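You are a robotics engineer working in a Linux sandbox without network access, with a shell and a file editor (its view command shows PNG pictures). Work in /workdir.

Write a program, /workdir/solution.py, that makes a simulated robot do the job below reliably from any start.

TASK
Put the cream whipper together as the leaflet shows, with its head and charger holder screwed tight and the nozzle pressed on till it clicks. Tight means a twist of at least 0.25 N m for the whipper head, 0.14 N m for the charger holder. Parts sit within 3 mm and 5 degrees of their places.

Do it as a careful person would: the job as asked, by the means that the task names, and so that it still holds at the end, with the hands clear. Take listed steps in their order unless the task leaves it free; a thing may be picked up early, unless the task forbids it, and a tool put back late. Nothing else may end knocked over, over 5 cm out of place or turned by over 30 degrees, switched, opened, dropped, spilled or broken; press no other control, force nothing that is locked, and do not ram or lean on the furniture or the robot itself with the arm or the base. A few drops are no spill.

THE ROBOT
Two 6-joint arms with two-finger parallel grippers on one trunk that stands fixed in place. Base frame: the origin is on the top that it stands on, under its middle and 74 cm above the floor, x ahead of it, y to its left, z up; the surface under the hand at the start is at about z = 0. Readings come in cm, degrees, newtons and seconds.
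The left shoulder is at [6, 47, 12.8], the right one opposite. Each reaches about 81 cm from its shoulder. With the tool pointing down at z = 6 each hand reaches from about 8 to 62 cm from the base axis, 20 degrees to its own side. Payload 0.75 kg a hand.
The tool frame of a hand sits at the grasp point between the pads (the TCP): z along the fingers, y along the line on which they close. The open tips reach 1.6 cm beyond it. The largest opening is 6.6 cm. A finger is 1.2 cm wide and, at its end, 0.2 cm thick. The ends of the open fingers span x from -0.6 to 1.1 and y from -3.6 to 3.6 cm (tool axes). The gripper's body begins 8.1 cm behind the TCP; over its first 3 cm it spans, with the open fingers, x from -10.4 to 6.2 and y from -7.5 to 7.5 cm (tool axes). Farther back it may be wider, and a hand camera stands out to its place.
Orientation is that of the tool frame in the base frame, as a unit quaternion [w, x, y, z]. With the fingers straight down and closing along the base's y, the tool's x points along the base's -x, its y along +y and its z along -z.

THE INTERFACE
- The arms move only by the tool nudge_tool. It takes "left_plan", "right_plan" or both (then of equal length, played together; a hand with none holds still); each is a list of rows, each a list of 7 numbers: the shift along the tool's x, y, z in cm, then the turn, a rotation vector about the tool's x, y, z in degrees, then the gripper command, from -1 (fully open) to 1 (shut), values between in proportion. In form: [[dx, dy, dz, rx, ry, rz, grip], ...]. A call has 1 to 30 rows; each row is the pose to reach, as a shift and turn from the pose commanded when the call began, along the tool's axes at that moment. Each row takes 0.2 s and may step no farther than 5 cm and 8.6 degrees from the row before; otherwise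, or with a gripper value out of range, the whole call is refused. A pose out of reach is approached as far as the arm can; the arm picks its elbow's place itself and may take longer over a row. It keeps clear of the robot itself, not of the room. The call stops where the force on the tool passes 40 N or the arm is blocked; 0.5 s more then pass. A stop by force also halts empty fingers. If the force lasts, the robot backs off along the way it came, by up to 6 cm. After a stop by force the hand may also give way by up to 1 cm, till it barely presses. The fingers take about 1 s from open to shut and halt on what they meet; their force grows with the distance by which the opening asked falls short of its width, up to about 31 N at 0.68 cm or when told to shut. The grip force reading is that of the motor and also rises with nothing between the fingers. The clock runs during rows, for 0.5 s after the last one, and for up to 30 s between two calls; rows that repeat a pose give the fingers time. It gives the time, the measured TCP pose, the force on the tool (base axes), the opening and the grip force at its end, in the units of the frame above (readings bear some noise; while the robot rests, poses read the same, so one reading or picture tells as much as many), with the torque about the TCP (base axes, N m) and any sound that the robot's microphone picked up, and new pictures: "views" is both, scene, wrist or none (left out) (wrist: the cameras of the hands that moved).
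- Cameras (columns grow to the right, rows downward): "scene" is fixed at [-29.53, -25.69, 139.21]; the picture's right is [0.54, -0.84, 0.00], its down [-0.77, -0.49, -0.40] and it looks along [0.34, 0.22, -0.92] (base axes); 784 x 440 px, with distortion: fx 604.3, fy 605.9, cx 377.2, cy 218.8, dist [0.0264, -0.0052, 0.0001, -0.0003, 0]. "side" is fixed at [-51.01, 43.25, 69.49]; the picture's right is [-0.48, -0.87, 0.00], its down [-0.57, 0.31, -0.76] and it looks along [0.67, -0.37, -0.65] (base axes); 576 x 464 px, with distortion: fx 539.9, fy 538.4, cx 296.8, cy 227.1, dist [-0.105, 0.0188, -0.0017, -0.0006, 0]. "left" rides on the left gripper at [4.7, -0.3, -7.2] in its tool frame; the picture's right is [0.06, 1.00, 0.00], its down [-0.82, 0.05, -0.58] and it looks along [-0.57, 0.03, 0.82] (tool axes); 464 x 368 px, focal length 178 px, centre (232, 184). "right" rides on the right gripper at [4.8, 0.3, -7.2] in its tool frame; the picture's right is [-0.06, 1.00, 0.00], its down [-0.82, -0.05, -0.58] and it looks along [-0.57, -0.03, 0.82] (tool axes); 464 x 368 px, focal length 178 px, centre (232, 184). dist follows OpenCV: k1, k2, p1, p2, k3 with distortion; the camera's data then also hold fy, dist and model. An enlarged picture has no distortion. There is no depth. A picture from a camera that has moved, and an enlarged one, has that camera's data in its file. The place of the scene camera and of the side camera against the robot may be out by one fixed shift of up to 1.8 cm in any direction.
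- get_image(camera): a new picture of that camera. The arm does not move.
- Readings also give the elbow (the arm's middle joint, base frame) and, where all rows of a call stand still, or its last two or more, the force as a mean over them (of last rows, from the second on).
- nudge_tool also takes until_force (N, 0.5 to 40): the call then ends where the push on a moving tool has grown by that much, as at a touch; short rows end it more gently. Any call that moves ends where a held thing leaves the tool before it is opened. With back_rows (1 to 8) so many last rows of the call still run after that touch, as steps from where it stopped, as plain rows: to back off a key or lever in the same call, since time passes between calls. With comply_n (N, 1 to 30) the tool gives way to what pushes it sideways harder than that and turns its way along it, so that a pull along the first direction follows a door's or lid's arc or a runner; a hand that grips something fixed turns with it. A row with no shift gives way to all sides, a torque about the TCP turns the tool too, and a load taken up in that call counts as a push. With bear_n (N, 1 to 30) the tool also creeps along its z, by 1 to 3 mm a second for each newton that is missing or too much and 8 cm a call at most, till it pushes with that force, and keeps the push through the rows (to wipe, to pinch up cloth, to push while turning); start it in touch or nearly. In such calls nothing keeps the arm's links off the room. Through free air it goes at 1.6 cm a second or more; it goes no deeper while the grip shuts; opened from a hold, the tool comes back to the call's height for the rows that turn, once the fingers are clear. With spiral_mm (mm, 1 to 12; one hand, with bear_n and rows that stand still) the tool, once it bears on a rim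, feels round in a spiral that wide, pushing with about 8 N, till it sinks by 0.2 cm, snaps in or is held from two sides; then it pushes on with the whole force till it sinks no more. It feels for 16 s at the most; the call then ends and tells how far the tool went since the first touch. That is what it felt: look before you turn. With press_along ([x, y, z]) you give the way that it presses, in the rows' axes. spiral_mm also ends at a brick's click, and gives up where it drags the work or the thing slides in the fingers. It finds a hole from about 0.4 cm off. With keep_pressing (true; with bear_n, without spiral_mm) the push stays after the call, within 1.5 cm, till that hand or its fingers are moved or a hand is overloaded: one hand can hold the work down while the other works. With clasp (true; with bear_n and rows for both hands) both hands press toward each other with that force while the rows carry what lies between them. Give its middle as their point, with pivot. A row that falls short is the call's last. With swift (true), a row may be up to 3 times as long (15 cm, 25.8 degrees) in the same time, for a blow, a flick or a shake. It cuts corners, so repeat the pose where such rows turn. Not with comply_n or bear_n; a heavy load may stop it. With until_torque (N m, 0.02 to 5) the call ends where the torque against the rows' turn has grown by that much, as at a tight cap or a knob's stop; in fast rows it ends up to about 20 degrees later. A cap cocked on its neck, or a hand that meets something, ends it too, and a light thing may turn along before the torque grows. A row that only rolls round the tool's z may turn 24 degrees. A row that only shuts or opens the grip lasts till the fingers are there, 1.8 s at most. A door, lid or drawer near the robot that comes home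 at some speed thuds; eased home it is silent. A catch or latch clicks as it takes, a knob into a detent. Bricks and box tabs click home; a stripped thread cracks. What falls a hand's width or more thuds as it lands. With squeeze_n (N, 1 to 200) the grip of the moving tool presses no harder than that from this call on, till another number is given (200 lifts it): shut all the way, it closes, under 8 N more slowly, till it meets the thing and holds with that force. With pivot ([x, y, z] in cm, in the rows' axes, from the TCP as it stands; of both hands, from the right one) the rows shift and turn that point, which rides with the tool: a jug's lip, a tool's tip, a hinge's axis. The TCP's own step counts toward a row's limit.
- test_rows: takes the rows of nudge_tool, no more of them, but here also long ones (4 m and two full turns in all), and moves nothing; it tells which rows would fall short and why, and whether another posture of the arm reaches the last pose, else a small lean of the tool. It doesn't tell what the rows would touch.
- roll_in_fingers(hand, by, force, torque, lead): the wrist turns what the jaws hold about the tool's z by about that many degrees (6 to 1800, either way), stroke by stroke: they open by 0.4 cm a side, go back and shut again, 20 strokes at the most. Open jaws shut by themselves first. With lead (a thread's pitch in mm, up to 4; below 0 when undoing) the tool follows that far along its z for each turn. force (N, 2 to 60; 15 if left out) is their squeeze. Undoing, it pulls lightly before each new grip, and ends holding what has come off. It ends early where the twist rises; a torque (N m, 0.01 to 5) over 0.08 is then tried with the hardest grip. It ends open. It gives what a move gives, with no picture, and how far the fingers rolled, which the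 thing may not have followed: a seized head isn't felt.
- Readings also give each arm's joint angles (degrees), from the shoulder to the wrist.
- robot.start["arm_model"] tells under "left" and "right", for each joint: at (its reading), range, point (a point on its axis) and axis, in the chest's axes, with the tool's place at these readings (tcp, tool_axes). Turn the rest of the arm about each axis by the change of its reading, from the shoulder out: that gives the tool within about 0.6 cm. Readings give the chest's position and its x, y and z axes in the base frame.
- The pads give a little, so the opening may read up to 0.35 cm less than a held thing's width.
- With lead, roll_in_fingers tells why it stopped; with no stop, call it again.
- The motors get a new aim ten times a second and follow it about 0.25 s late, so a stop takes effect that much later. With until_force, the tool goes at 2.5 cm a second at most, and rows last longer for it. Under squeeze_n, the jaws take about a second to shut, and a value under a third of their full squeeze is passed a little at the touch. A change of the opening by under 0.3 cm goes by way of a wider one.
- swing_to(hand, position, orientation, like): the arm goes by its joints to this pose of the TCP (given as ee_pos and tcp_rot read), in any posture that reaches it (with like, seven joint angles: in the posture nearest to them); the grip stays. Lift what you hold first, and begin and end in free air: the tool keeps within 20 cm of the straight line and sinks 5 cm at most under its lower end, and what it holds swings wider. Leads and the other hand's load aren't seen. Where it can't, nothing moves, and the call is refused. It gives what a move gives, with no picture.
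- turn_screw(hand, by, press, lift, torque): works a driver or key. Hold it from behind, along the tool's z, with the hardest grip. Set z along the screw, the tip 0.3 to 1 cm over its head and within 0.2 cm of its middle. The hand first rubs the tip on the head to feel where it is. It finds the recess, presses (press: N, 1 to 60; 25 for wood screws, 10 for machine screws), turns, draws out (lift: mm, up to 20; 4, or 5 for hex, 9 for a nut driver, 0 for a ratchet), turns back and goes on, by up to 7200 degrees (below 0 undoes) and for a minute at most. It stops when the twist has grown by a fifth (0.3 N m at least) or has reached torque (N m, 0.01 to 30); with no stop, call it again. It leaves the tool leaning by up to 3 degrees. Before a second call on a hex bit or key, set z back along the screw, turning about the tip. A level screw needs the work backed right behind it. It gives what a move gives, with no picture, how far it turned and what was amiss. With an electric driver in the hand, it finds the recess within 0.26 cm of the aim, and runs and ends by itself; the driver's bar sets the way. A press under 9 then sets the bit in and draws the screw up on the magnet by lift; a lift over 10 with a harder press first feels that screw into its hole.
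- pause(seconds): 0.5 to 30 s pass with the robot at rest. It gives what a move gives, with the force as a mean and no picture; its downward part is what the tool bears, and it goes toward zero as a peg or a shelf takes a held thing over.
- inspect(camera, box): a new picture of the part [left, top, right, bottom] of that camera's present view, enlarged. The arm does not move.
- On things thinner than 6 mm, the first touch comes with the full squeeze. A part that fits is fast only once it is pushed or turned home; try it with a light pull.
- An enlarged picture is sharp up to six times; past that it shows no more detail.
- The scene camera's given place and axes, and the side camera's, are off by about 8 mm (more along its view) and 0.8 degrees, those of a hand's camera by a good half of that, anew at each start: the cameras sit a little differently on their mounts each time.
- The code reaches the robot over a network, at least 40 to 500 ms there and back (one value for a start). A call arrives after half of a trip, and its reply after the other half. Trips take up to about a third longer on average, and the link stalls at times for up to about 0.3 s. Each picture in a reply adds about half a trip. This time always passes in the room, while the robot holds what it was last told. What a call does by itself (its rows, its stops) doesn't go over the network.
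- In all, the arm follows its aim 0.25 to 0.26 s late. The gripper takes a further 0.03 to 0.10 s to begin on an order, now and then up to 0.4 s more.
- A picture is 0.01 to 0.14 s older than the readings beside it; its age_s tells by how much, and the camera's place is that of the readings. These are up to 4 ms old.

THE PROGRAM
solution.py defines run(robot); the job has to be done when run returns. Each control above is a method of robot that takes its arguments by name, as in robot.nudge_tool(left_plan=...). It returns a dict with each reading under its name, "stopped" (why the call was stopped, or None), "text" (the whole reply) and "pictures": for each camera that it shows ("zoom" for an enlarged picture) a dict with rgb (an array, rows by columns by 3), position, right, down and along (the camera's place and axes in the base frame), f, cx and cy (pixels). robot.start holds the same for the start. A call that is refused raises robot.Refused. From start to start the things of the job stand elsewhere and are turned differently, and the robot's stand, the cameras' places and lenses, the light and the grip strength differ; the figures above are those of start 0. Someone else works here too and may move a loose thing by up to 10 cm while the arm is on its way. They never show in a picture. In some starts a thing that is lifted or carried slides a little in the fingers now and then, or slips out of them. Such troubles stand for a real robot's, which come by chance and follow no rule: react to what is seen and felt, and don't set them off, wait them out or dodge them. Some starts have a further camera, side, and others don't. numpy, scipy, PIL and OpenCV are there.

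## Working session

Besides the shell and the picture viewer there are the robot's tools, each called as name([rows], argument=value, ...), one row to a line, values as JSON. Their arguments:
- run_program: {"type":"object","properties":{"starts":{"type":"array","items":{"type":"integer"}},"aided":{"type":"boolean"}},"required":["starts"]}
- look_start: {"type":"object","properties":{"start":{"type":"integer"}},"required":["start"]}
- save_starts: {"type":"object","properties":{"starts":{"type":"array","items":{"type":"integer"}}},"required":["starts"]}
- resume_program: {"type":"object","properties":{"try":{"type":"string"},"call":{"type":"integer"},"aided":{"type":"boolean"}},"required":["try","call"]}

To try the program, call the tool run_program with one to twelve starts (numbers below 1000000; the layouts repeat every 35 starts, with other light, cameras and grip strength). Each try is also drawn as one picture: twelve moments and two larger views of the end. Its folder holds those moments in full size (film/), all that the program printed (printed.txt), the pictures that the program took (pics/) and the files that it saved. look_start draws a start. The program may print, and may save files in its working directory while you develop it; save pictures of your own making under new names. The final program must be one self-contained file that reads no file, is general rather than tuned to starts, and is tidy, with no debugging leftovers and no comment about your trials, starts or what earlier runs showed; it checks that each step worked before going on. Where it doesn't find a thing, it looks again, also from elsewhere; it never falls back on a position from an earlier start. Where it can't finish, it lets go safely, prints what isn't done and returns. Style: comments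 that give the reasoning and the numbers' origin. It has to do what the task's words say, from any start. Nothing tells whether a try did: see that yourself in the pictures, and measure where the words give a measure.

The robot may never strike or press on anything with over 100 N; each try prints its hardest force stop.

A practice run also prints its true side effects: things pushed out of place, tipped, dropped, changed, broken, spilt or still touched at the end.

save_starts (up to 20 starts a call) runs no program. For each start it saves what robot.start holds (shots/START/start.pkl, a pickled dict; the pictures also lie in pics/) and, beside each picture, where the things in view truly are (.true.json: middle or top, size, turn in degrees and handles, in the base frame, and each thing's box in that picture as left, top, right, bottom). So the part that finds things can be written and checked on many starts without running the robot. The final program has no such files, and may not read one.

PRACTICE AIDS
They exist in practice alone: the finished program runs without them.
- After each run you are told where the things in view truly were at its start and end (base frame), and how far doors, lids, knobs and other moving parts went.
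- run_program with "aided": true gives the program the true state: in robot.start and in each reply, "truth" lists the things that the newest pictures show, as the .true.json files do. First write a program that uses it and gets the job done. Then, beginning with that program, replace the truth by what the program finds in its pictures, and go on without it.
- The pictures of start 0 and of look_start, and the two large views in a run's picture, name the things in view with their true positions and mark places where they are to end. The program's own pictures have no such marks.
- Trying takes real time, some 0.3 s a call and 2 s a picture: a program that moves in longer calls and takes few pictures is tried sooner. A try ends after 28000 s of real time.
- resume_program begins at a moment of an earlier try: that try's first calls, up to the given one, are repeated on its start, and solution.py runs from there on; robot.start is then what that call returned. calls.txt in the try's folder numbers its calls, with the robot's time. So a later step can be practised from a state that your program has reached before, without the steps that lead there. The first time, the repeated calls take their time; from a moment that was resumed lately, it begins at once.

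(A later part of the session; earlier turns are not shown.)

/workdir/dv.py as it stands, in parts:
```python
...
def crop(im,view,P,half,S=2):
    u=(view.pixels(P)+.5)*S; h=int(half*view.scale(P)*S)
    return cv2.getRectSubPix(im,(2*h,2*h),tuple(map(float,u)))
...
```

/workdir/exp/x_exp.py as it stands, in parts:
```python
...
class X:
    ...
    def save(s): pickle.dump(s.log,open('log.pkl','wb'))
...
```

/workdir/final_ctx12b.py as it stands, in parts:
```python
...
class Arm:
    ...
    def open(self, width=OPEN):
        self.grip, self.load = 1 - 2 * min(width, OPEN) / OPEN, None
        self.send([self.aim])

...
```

run_program(starts=[1001,1004,1007,1010,1013,1016,1019,1022,1025,1028,1031,1034], aided=false)

```text
start 1001: the program ran to its end; ended at 875 s after 485 calls; force stops 0; side effects: none; picture: runs/052_start1001/film.png
truly, at the start (base frame, cm): whipper bottle middle [8.1, 24.9, 6.7], turned -92.0 degrees; whipper gasket middle [27.7, 11.7, 0.6], turned 81.0 degrees; gas charger middle [20.9, 12.0, 3.3], turned -176.0 degrees; whipper head middle [5.0, 11.8, 2.2], turned 56.0 degrees; charger holder middle [1.0, -21.4, 3.6], turned -28.0 degrees; whipper nozzle middle [23.7, 22.5, 2.2], turned 36.0 degrees; espresso cup middle [51.0, 41.0, 2.8], turned -90.0 degrees; charger block middle [19.0, 30.0, 1.6], turned -84.0 degrees; leaflet middle [46.4, 7.1, 13.3], turned -85.0 degrees
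truly, at the end (base frame, cm): whipper bottle middle [7.9, 25.3, 6.7], turned -93.0 degrees; whipper gasket middle [7.8, 25.3, 13.4], turned 36.0 degrees; gas charger middle [9.0, 24.5, 18.1], turned -176.0 degrees; whipper head middle [8.3, 25.8, 14.1], turned -39.0 degrees; charger holder middle [9.0, 24.5, 18.7], turned -52.0 degrees; whipper nozzle middle [6.6, 26.4, 17.1], turned 94.0 degrees; espresso cup middle [51.0, 41.0, 2.8], turned -90.0 degrees; charger block middle [19.0, 30.0, 1.6], turned -84.0 degrees
the left arm builds the whipper at [ 9. 25.]
the fingers did not close on the bottle
the fingers did not close on the bottle
the whipper is together

start 1004: the program ran to its end; ended at 911 s after 456 calls; force stops 0; side effects: none; picture: runs/052_start1004/film.png
truly, at the start (base frame, cm): whipper bottle middle [5.6, -15.7, 6.7], turned -89.0 degrees; whipper gasket middle [22.6, -11.0, 0.6], turned 45.0 degrees; gas charger middle [9.3, -34.0, 3.3], turned 150.0 degrees; whipper head middle [-4.2, -19.1, 2.2], turned -50.0 degrees; charger holder middle [4.0, 8.5, 3.6], turned 165.0 degrees; whipper nozzle middle [18.6, 9.9, 2.2], turned 56.0 degrees; charger block middle [1.0, -30.0, 1.6], turned 96.0 degrees
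truly, at the end (base frame, cm): whipper bottle middle [5.5, -15.9, 6.7], turned -86.0 degrees; whipper gasket middle [5.5, -15.9, 13.4], turned 78.0 degrees; gas charger middle [4.2, -15.7, 18.1], turned -166.0 degrees; whipper head middle [5.4, -16.5, 14.1], turned 171.0 degrees; charger holder middle [4.2, -15.7, 18.7], turned 170.0 degrees; whipper nozzle middle [7.3, -16.2, 17.1], turned 133.0 degrees
the right arm builds the whipper at [  5. -16.]
the whipper is together

start 1007: the program ran to its end; ended at 943 s after 526 calls; force stops 0; side effects: none; picture: runs/052_start1007/film.png
truly, at the start (base frame, cm): whipper bottle middle [12.9, 4.1, 6.7], turned 164.0 degrees; whipper gasket middle [26.9, 25.6, 0.6], turned -29.0 degrees; gas charger middle [11.1, 16.3, 3.3], turned 171.0 degrees; whipper head middle [26.6, -16.9, 2.2], turned -141.0 degrees; charger holder middle [20.0, -7.6, 3.6], turned -108.0 degrees; whipper nozzle middle [25.1, 0.3, 2.2], turned -134.0 degrees; espresso cup middle [51.0, 41.0, 2.8], turned -90.0 degrees; charger block middle [19.0, 30.0, 1.6], turned -84.0 degrees; leaflet middle [43.2, 2.7, 13.3], turned -89.0 degrees
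truly, at the end (base frame, cm): whipper bottle middle [11.5, -2.7, 6.7], turned 151.0 degrees; whipper gasket middle [11.5, -2.6, 13.4], turned -120.0 degrees; gas charger middle [10.1, -2.5, 18.1], turned 157.0 degrees; whipper head middle [11.4, -3.4, 14.1], turned 171.0 degrees; charger holder middle [10.1, -2.5, 18.7], turned -145.0 degrees; whipper nozzle middle [13.1, -3.0, 17.1], turned 135.0 degrees
the block has moved by 1.2 cm
the right arm builds the whipper at [12. -2.]
the whipper is together

start 1010: the program ran to its end; ended at 1432 s after 639 calls; force stops 0; side effects: none; picture: runs/052_start1010/film.png
truly, at the start (base frame, cm): whipper bottle middle [9.6, -23.8, 6.7], turned -34.0 degrees; whipper gasket middle [4.5, 9.6, 0.6], turned -131.0 degrees; gas charger middle [19.0, 8.2, 3.3], turned -126.0 degrees; whipper head middle [5.2, 30.8, 2.2], turned -60.0 degrees; charger holder middle [12.4, 5.3, 3.6], turned 60.0 degrees; whipper nozzle middle [-7.4, 4.2, 2.2], turned 30.0 degrees
truly, at the end (base frame, cm): whipper bottle middle [9.3, -24.0, 6.7], turned -33.0 degrees; whipper gasket middle [9.2, -24.0, 13.4], turned -120.0 degrees; gas charger middle [10.6, -24.4, 18.1], turned -81.0 degrees; whipper head middle [9.4, -23.4, 14.1], turned -14.0 degrees; charger holder middle [10.6, -24.4, 18.7], turned 66.0 degrees; whipper nozzle middle [7.6, -23.6, 17.1], turned 15.0 degrees
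the right arm builds the whipper at [ 10. -24.]
the gasket has gone from its place
the gasket does not show where it should
the head has slid by 1.8 cm and swivelled by 0 degrees in the fingers
the head hangs too low in the fingers to be carried
the whipper is together

start 1013: the program ran to its end; ended at 872 s after 458 calls; force stops 0; side effects: none; picture: runs/052_start1013/film.png
truly, at the start (base frame, cm): whipper bottle middle [1.8, 12.5, 6.7], turned -63.0 degrees; whipper gasket middle [19.4, -25.0, 0.6], turned -124.0 degrees; gas charger middle [15.6, -2.8, 3.3], turned -51.0 degrees; whipper head middle [15.3, -9.4, 2.2], turned -85.0 degrees; charger holder middle [12.1, 16.4, 3.6], turned -95.0 degrees; whipper nozzle middle [6.7, 23.6, 2.2], turned 164.0 degrees
truly, at the end (base frame, cm): whipper bottle middle [24.0, 4.4, 6.7], turned -71.0 degrees; whipper gasket middle [24.1, 4.3, 13.4], turned -88.0 degrees; gas charger middle [24.2, 3.1, 18.1], turned -8.0 degrees; whipper head middle [24.7, 4.5, 14.1], turned -84.0 degrees; charger holder middle [24.2, 3.0, 18.7], turned -74.0 degrees; whipper nozzle middle [23.8, 6.1, 17.1], turned -16.0 degrees
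the left arm builds the whipper at [24.  4.]
the whipper is together

start 1016: the program ran to its end; ended at 1224 s after 524 calls; force stops 0; side effects: none; picture: runs/052_start1016/film.png
truly, at the start (base frame, cm): whipper bottle middle [9.1, 13.2, 6.7], turned -127.0 degrees; whipper gasket middle [13.4, -3.0, 0.6], turned 26.0 degrees; gas charger middle [19.2, -25.2, 3.3], turned -78.0 degrees; whipper head middle [24.2, 10.1, 2.2], turned 123.0 degrees; charger holder middle [29.5, 23.5, 3.6], turned -65.0 degrees; whipper nozzle middle [6.9, -15.6, 2.2], turned -89.0 degrees; charger block middle [6.0, -25.0, 1.6], turned 96.0 degrees
truly, at the end (base frame, cm): whipper bottle middle [9.1, 13.9, 6.7], turned -132.0 degrees; whipper gasket middle [9.1, 13.9, 13.4], turned 4.0 degrees; gas charger middle [8.3, 15.0, 18.1], turned 148.0 degrees; whipper head middle [8.6, 13.5, 14.1], turned 126.0 degrees; charger holder middle [8.3, 15.0, 18.7], turned -100.0 degrees; whipper nozzle middle [10.1, 12.4, 17.1], turned -74.0 degrees
the left arm builds the whipper at [ 9. 14.]
the whipper is together

start 1019: the program ran to its end; ended at 910 s after 508 calls; force stops 0; side effects: none; picture: runs/052_start1019/film.png
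truly, at the start (base frame, cm): whipper bottle middle [19.4, 0.8, 6.7], turned 87.0 degrees; whipper gasket middle [11.2, -10.8, 0.6], turned 159.0 degrees; gas charger middle [14.0, 7.8, 3.3], turned 143.0 degrees; whipper head middle [2.4, 15.1, 2.2], turned -118.0 degrees; charger holder middle [18.5, 31.1, 3.6], turned -49.0 degrees; whipper nozzle middle [20.9, 12.8, 2.2], turned 57.0 degrees
truly, at the end (base frame, cm): whipper bottle middle [26.1, 8.0, 6.7], turned 103.0 degrees; whipper gasket middle [26.1, 7.9, 13.4], turned -162.0 degrees; gas charger middle [27.3, 7.6, 18.1], turned 146.0 degrees; whipper head middle [26.3, 8.6, 14.1], turned -18.0 degrees; charger holder middle [27.4, 7.6, 18.7], turned -156.0 degrees; whipper nozzle middle [24.4, 8.5, 17.1], turned 59.0 degrees
the left arm builds the whipper at [26.  8.]
the whipper is together

start 1022: the program ran to its end; ended at 979 s after 564 calls; force stops 0; side effects: none; picture: runs/052_start1022/film.png
truly, at the start (base frame, cm): whipper bottle middle [7.5, 10.6, 6.7], turned 117.0 degrees; whipper gasket middle [13.6, -18.2, 0.6], turned -114.0 degrees; gas charger middle [4.7, -20.1, 3.3], turned -105.0 degrees; whipper head middle [13.3, -1.3, 2.2], turned -66.0 degrees; charger holder middle [22.0, 19.9, 3.6], turned -66.0 degrees; whipper nozzle middle [6.7, 28.2, 2.2], turned -31.0 degrees
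truly, at the end (base frame, cm): whipper bottle middle [19.7, 9.0, 6.7], turned 132.0 degrees; whipper gasket middle [19.6, 8.9, 13.4], turned 21.0 degrees; gas charger middle [21.0, 8.7, 18.1], turned -60.0 degrees; whipper head middle [19.8, 9.6, 14.1], turned -13.0 degrees; charger holder middle [21.0, 8.7, 18.7], turned 163.0 degrees; whipper nozzle middle [18.0, 9.3, 17.1], turned -136.0 degrees
the charger has moved by 1.3 cm
the bottle has slipped out of the fingers
the left arm builds the whipper at [20.  8.]
the gasket sits askew by 8 degrees
the gasket sits askew by 8 degrees
the gasket sits askew by 8 degrees
the whipper is together

start 1025: the program ran to its end; ended at 883 s after 471 calls; force stops 0; side effects: none; picture: runs/052_start1025/film.png
truly, at the start (base frame, cm): whipper bottle middle [2.1, -10.2, 6.7], turned 73.0 degrees; whipper gasket middle [18.9, -2.2, 0.6], turned 68.0 degrees; gas charger middle [7.8, -0.9, 3.3], turned -117.0 degrees; whipper head middle [4.9, -29.2, 2.2], turned 36.0 degrees; charger holder middle [9.6, -19.5, 3.6], turned 18.0 degrees; whipper nozzle middle [14.4, -28.2, 2.2], turned 78.0 degrees; leaflet middle [39.8, -15.1, 13.3], turned -79.0 degrees; espresso cup middle [46.0, 26.0, 2.8], turned -90.0 degrees
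truly, at the end (base frame, cm): whipper bottle middle [26.2, -22.3, 6.7], turned 43.0 degrees; whipper gasket middle [26.1, -22.3, 13.4], turned 37.0 degrees; gas charger middle [27.1, -23.3, 18.1], turned -42.0 degrees; whipper head middle [26.6, -21.8, 14.1], turned -44.0 degrees; charger holder middle [27.1, -23.2, 18.7], turned -23.0 degrees; whipper nozzle middle [24.9, -21.1, 17.1], turned 123.0 degrees; leaflet middle [39.8, -15.1, 13.3], turned -79.0 degrees
the right arm builds the whipper at [ 26. -22.]
the whipper is together

start 1028: the program ran to its end; ended at 1420 s after 708 calls; force stops 0; side effects: none; picture: runs/052_start1028/film.png
truly, at the start (base frame, cm): whipper bottle middle [1.9, -16.3, 6.7], turned -83.0 degrees; whipper gasket middle [18.0, -15.2, 0.6], turned -39.0 degrees; gas charger middle [23.1, -28.6, 3.3], turned -3.0 degrees; whipper head middle [14.8, 20.6, 2.2], turned -73.0 degrees; charger holder middle [4.4, -9.3, 3.6], turned -56.0 degrees; whipper nozzle middle [13.5, -7.6, 2.2], turned -97.0 degrees; charger block middle [1.0, -30.0, 1.6], turned 96.0 degrees
truly, at the end (base frame, cm): whipper bottle middle [18.0, 4.7, 6.7], turned -99.0 degrees; whipper gasket middle [18.0, 4.7, 13.4], turned -43.0 degrees; gas charger middle [17.1, 5.8, 18.1], turned 26.0 degrees; whipper head middle [17.5, 4.3, 14.1], turned 131.0 degrees; charger holder middle [17.1, 5.7, 18.7], turned -87.0 degrees; whipper nozzle middle [19.2, 3.4, 17.1], turned -29.0 degrees
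the right arm stopped (stopped in row 5 (right hand): the held thing left the tool; the commanded pose is now the measured one)
the left arm builds the whipper at [18.  4.]
the left arm stopped (stopped in row 7 (left hand): the held thing left the tool; the commanded pose is now the measured one)
the head has fallen over
the head has fallen over
the head has to be taken another way
the head has to be taken another way
the head has to be taken another way
the head has to be taken another way
the head has to be taken another way
the head has to be taken another way
the head has fallen over
the nozzle has slid by 1.2 cm and swivelled by 0 degrees in the fingers
the whipper is together

start 1031: the program ran to its end; ended at 1112 s after 656 calls; force stops 0; side effects: none; picture: runs/052_start1031/film.png
truly, at the start (base frame, cm): whipper bottle middle [6.5, -10.0, 6.7], turned -140.0 degrees; whipper gasket middle [29.0, -5.2, 0.6], turned -42.0 degrees; gas charger middle [18.9, 5.1, 3.3], turned 126.0 degrees; whipper head middle [18.6, -19.8, 2.2], turned 108.0 degrees; charger holder middle [20.3, -9.6, 3.6], turned -119.0 degrees; whipper nozzle middle [9.5, 1.0, 2.2], turned 91.0 degrees; charger block middle [6.0, -25.0, 1.6], turned 96.0 degrees
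truly, at the end (base frame, cm): whipper bottle middle [25.6, 24.8, 6.7], turned -86.0 degrees; whipper gasket middle [25.6, 24.7, 13.4], turned 8.0 degrees; gas charger middle [24.4, 25.5, 18.1], turned 155.0 degrees; whipper head middle [25.2, 24.2, 14.1], turned 147.0 degrees; charger holder middle [24.5, 25.5, 18.7], turned -85.0 degrees; whipper nozzle middle [27.1, 23.8, 17.1], turned 43.0 degrees
the left arm builds the whipper at [26. 24.]
the head has slid by 1.8 cm and swivelled by 0 degrees in the fingers
the head hangs too low in the fingers to be carried
the left arm stopped (stopped in row 10 (left hand): the held thing left the tool; the commanded pose is now the measured one)
the nozzle has fallen over
the whipper is together

start 1034: the program ran to its end; ended at 1159 s after 619 calls; force stops 0; side effects: none; picture: runs/052_start1034/film.png
truly, at the start (base frame, cm): whipper bottle middle [23.7, -16.0, 6.7], turned 8.0 degrees; whipper gasket middle [27.5, -25.3, 0.6], turned -169.0 degrees; gas charger middle [6.9, -15.5, 3.3], turned -106.0 degrees; whipper head middle [34.5, -13.7, 2.2], turned -51.0 degrees; charger holder middle [26.6, 2.3, 3.6], turned -175.0 degrees; whipper nozzle middle [3.0, 7.4, 2.2], turned 106.0 degrees; charger block middle [11.0, -30.0, 1.6], turned 96.0 degrees
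truly, at the end (base frame, cm): whipper bottle middle [23.8, -16.6, 6.7], turned 9.0 degrees; whipper gasket middle [23.9, -16.6, 13.4], turned -81.0 degrees; gas charger middle [24.8, -17.5, 18.1], turned 147.0 degrees; whipper head middle [24.3, -16.1, 14.1], turned -45.0 degrees; charger holder middle [24.8, -17.5, 18.7], turned -167.0 degrees; whipper nozzle middle [22.6, -15.4, 17.1], turned 45.0 degrees; charger block middle [11.0, -30.0, 1.6], turned 96.0 degrees
the block has moved by 6.2 cm
the bottle has moved by 2.1 cm
the holder has moved by 2.2 cm
the block has gone from its place
the right arm builds the whipper at [ 24. -17.]
the bottle does not show where it should
the bottle does not show where it should
the bottle does not show where it should
the bottle does not show where it should
the bottle does not show where it should
the bottle does not show where it should
the bottle does not show where it should
the bottle does not show where it should
the bottle does not show where it should
the bottle does not show where it should
the fingers did not close on the bottle
the whipper is together
```

```bash
cd /workdir && cmp solution.py runs/052_start1001/solution.py && cmp solution.py final_ctx12b.py && echo same && ls -d runs/05[2-9]* | tr '\n' ' ' && python3 - <<'E'
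from PIL import Image, ImageDraw
import glob
ds=sorted(glob.glob('runs/052_start*'))
m=Image.new('RGB',(4*480,3*330))
for i,d in enumerate(ds):
    im=Image.open(d+'/film.png').convert('RGB').crop((0,600,640,1000)).resize((480,300))
    m.paste(im,(480*(i%4),330*(i//4)+25)); ImageDraw.Draw(m).text((480*(i%4)+5,330*(i//4)+8),d[9:],fill=(255,255,255))
m.save('v/end052.png')
E
ls runs/052_start1034/film | tr '\n' ' '; ls runs/052_start1034/pics/*.png | xargs -n1 basename | tr '\n' ' ' | cut -c1-1400
```

```text
same
runs/052_start1001 runs/052_start1004 runs/052_start1007 runs/052_start1010 runs/052_start1013 runs/052_start1016 runs/052_start1019 runs/052_start1022 runs/052_start1025 runs/052_start1028 runs/052_start1031 runs/052_start1034 00_0s.png 01_51s.png 02_129s.png 03_186s.png 04_249s.png 05_355s.png 06_448s.png 07_636s.png 08_748s.png 09_876s.png 10_1086s.png 11_1159s.png 000_left.png 000_right.png 000_scene.png 000_side.png 003_scene.png 004_zoom.png 007_left.png 010_left.png 013_left.png 019_right.png 022_right.png 025_right.png 032_right.png 035_right.png 043_right.png 046_right.png 050_right.png 052_right.png 060_right.png 062_right.png 067_right.png 070_right.png 077_right.png 079_right.png 083_right.png 085_right.png 099_right.png 110_left.png 112_left.png 119_scene.png 125_left.png 127_left.png 134_scene.png 140_left.png 142_left.png 149_scene.png 154_left.png 157_left.png 163_scene.png 168_left.png 171_left.png 178_scene.png 183_left.png 185_left.png 192_scene.png 197_left.png 199_left.png 206_scene.png 211_left.png 213_left.png 220_scene.png 225_left.png 227_left.png 234_scene.png 239_left.png 242_left.png 249_scene.png 254_left.png 256_left.png 269_right.png 288_right.png 307_right.png 325_right.png 363_right.png 381_right.png 385_right.png 387_right.png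 393_right.png 395_right.png 398_right.png 400_right.png 415_right.png 419_right.png 423_right.png 430_right.png 432_right.png 435_right.png 437_right.png 461_right.png 466_right.png 546_right.png 562_left.png 566_left.png 572_left.png 574_left.png 578_left.png 584_left.png 592_right.png 597_right.png 607_right.png 609_right.png 621_left.png 623_left.png 635_right.png 638_right.png 657_right.png 667_scene.png 
```

View /workdir/v/end052.png

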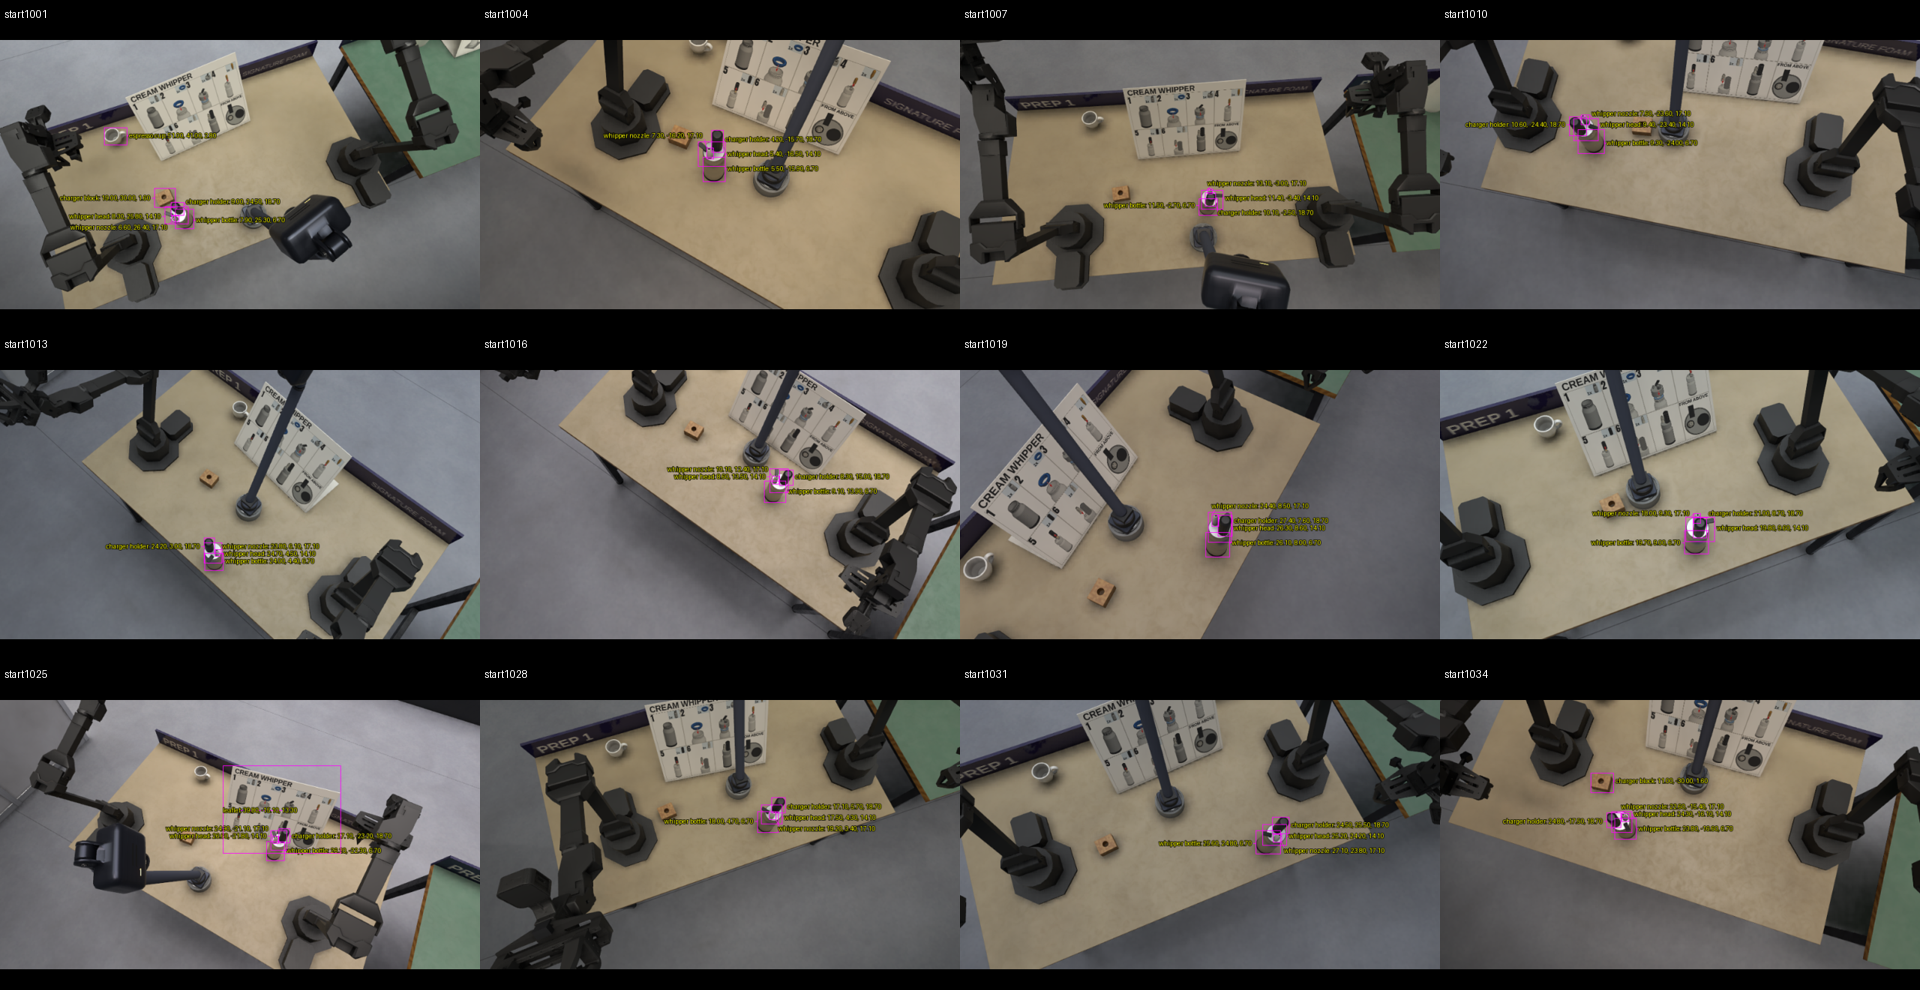

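View /workdir/runs/052_start1034/film.png

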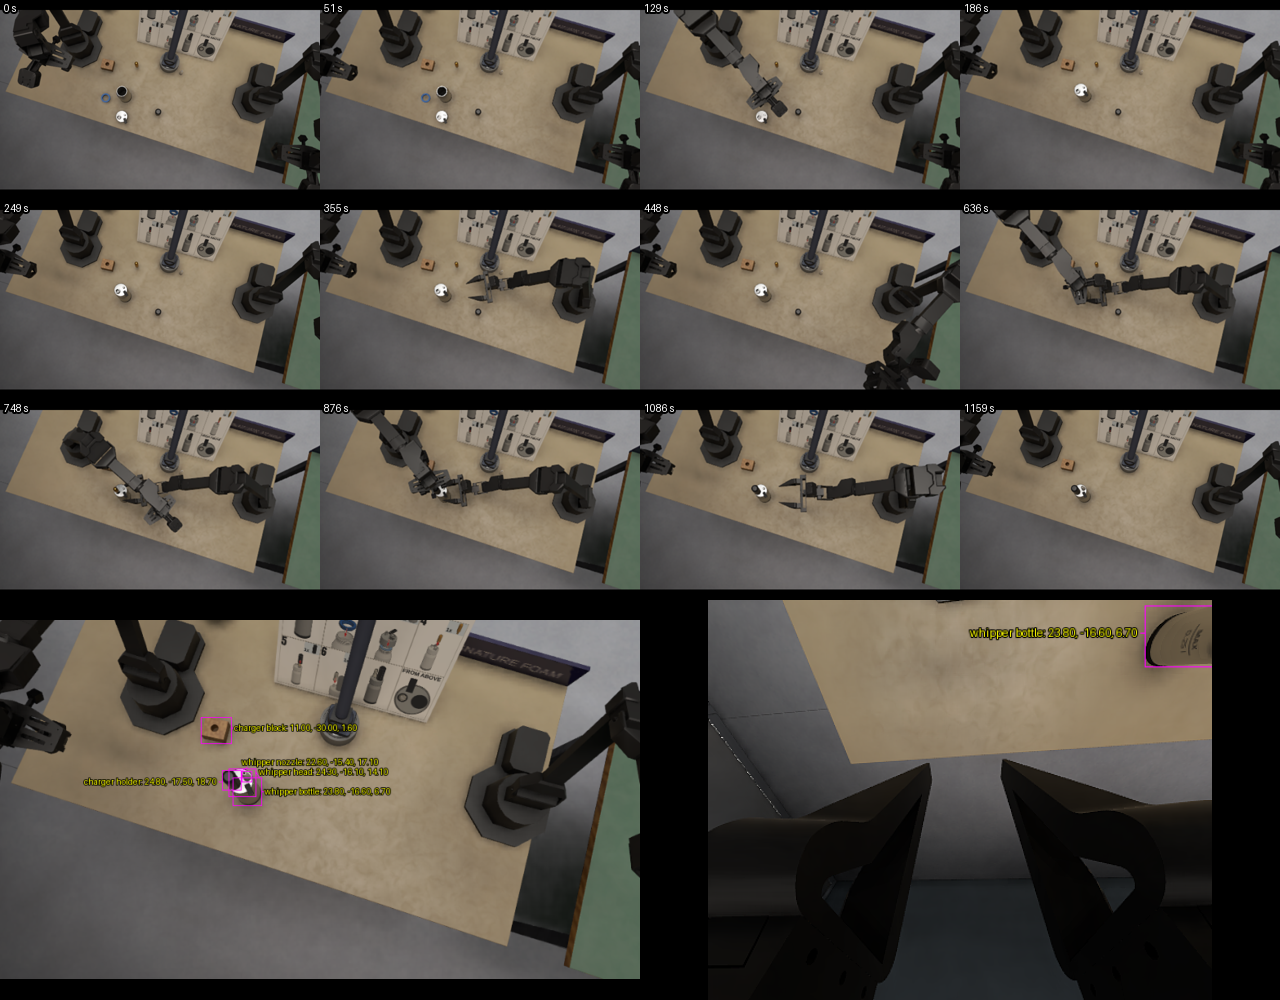

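```bash
cd /workdir && cmp solution.py final_ctx12b.py && echo identical && python3 -m py_compile solution.py && echo compiles && wc -l solution.py && grep -nE "truth|open\(|pickle|imwrite|\.save\(" solution.py; ls -d runs/* tries/* 2>/dev/null | tail -20; ls | head -80
```

```text
identical
compiles
2552 solution.py
1101:    def open(self, width=OPEN):
2178:        arm.open(opening_for(name))
2216:        arm.open(opening_for(name))
2355:            arm.open()
2364:        arm.open()
2406:        arm.open()
2422:        arm.open()
2439:        arm.open(opening_for(name))
2463:            arm.open(opening_for(name))
2518:                arm.open(max(arm.width + 2, 4))
runs/047_start28
runs/047_start32
runs/047_start34
runs/047_start52
runs/048_start28
runs/049_start28
runs/050_start28
runs/051_start28
runs/052_start1001
runs/052_start1004
runs/052_start1007
runs/052_start1010
runs/052_start1013
runs/052_start1016
runs/052_start1019
runs/052_start1022
runs/052_start1025
runs/052_start1028
runs/052_start1031
runs/052_start1034
__pycache__
cal6.pkl
cams.pkl
ck.sh
dt.sh
dv.py
e1.py
e2.py
e3.py
e4.py
e5.py
e6.py
e7.py
e8.py
ed.py
exp
fin.py
final_ctx10.py
final_ctx11.py
final_ctx12.py
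final_ctx12b.py
hands.pkl
hands.py
hv.py
instr.py
lv.py
mck.py
mk.sh
mont.py
pics
rp.py
runs
shots
sights
sights.py
solution.py
src
src_ctx10
src_ctx11
src_ctx11a
src_ctx12
src_ctx12b
src_ctx5
src_ctx6
src_ctx7
src_ctx8
src_ctx9
start0
t1.py
t10.py
t11.py
t12.py
t13.py
t14.py
t15.py
t16.py
t17.py
t18.py
t19.py
t2.py
t20.py
t21.py
t22.py
t23.py
t24.py
t25.py
t26.py
t27.py
t28.py
t29.py
t3.py
t30.py
t31.py
t32.py
t33.py
t34.py
t35.py
t36.py
t37.py
```

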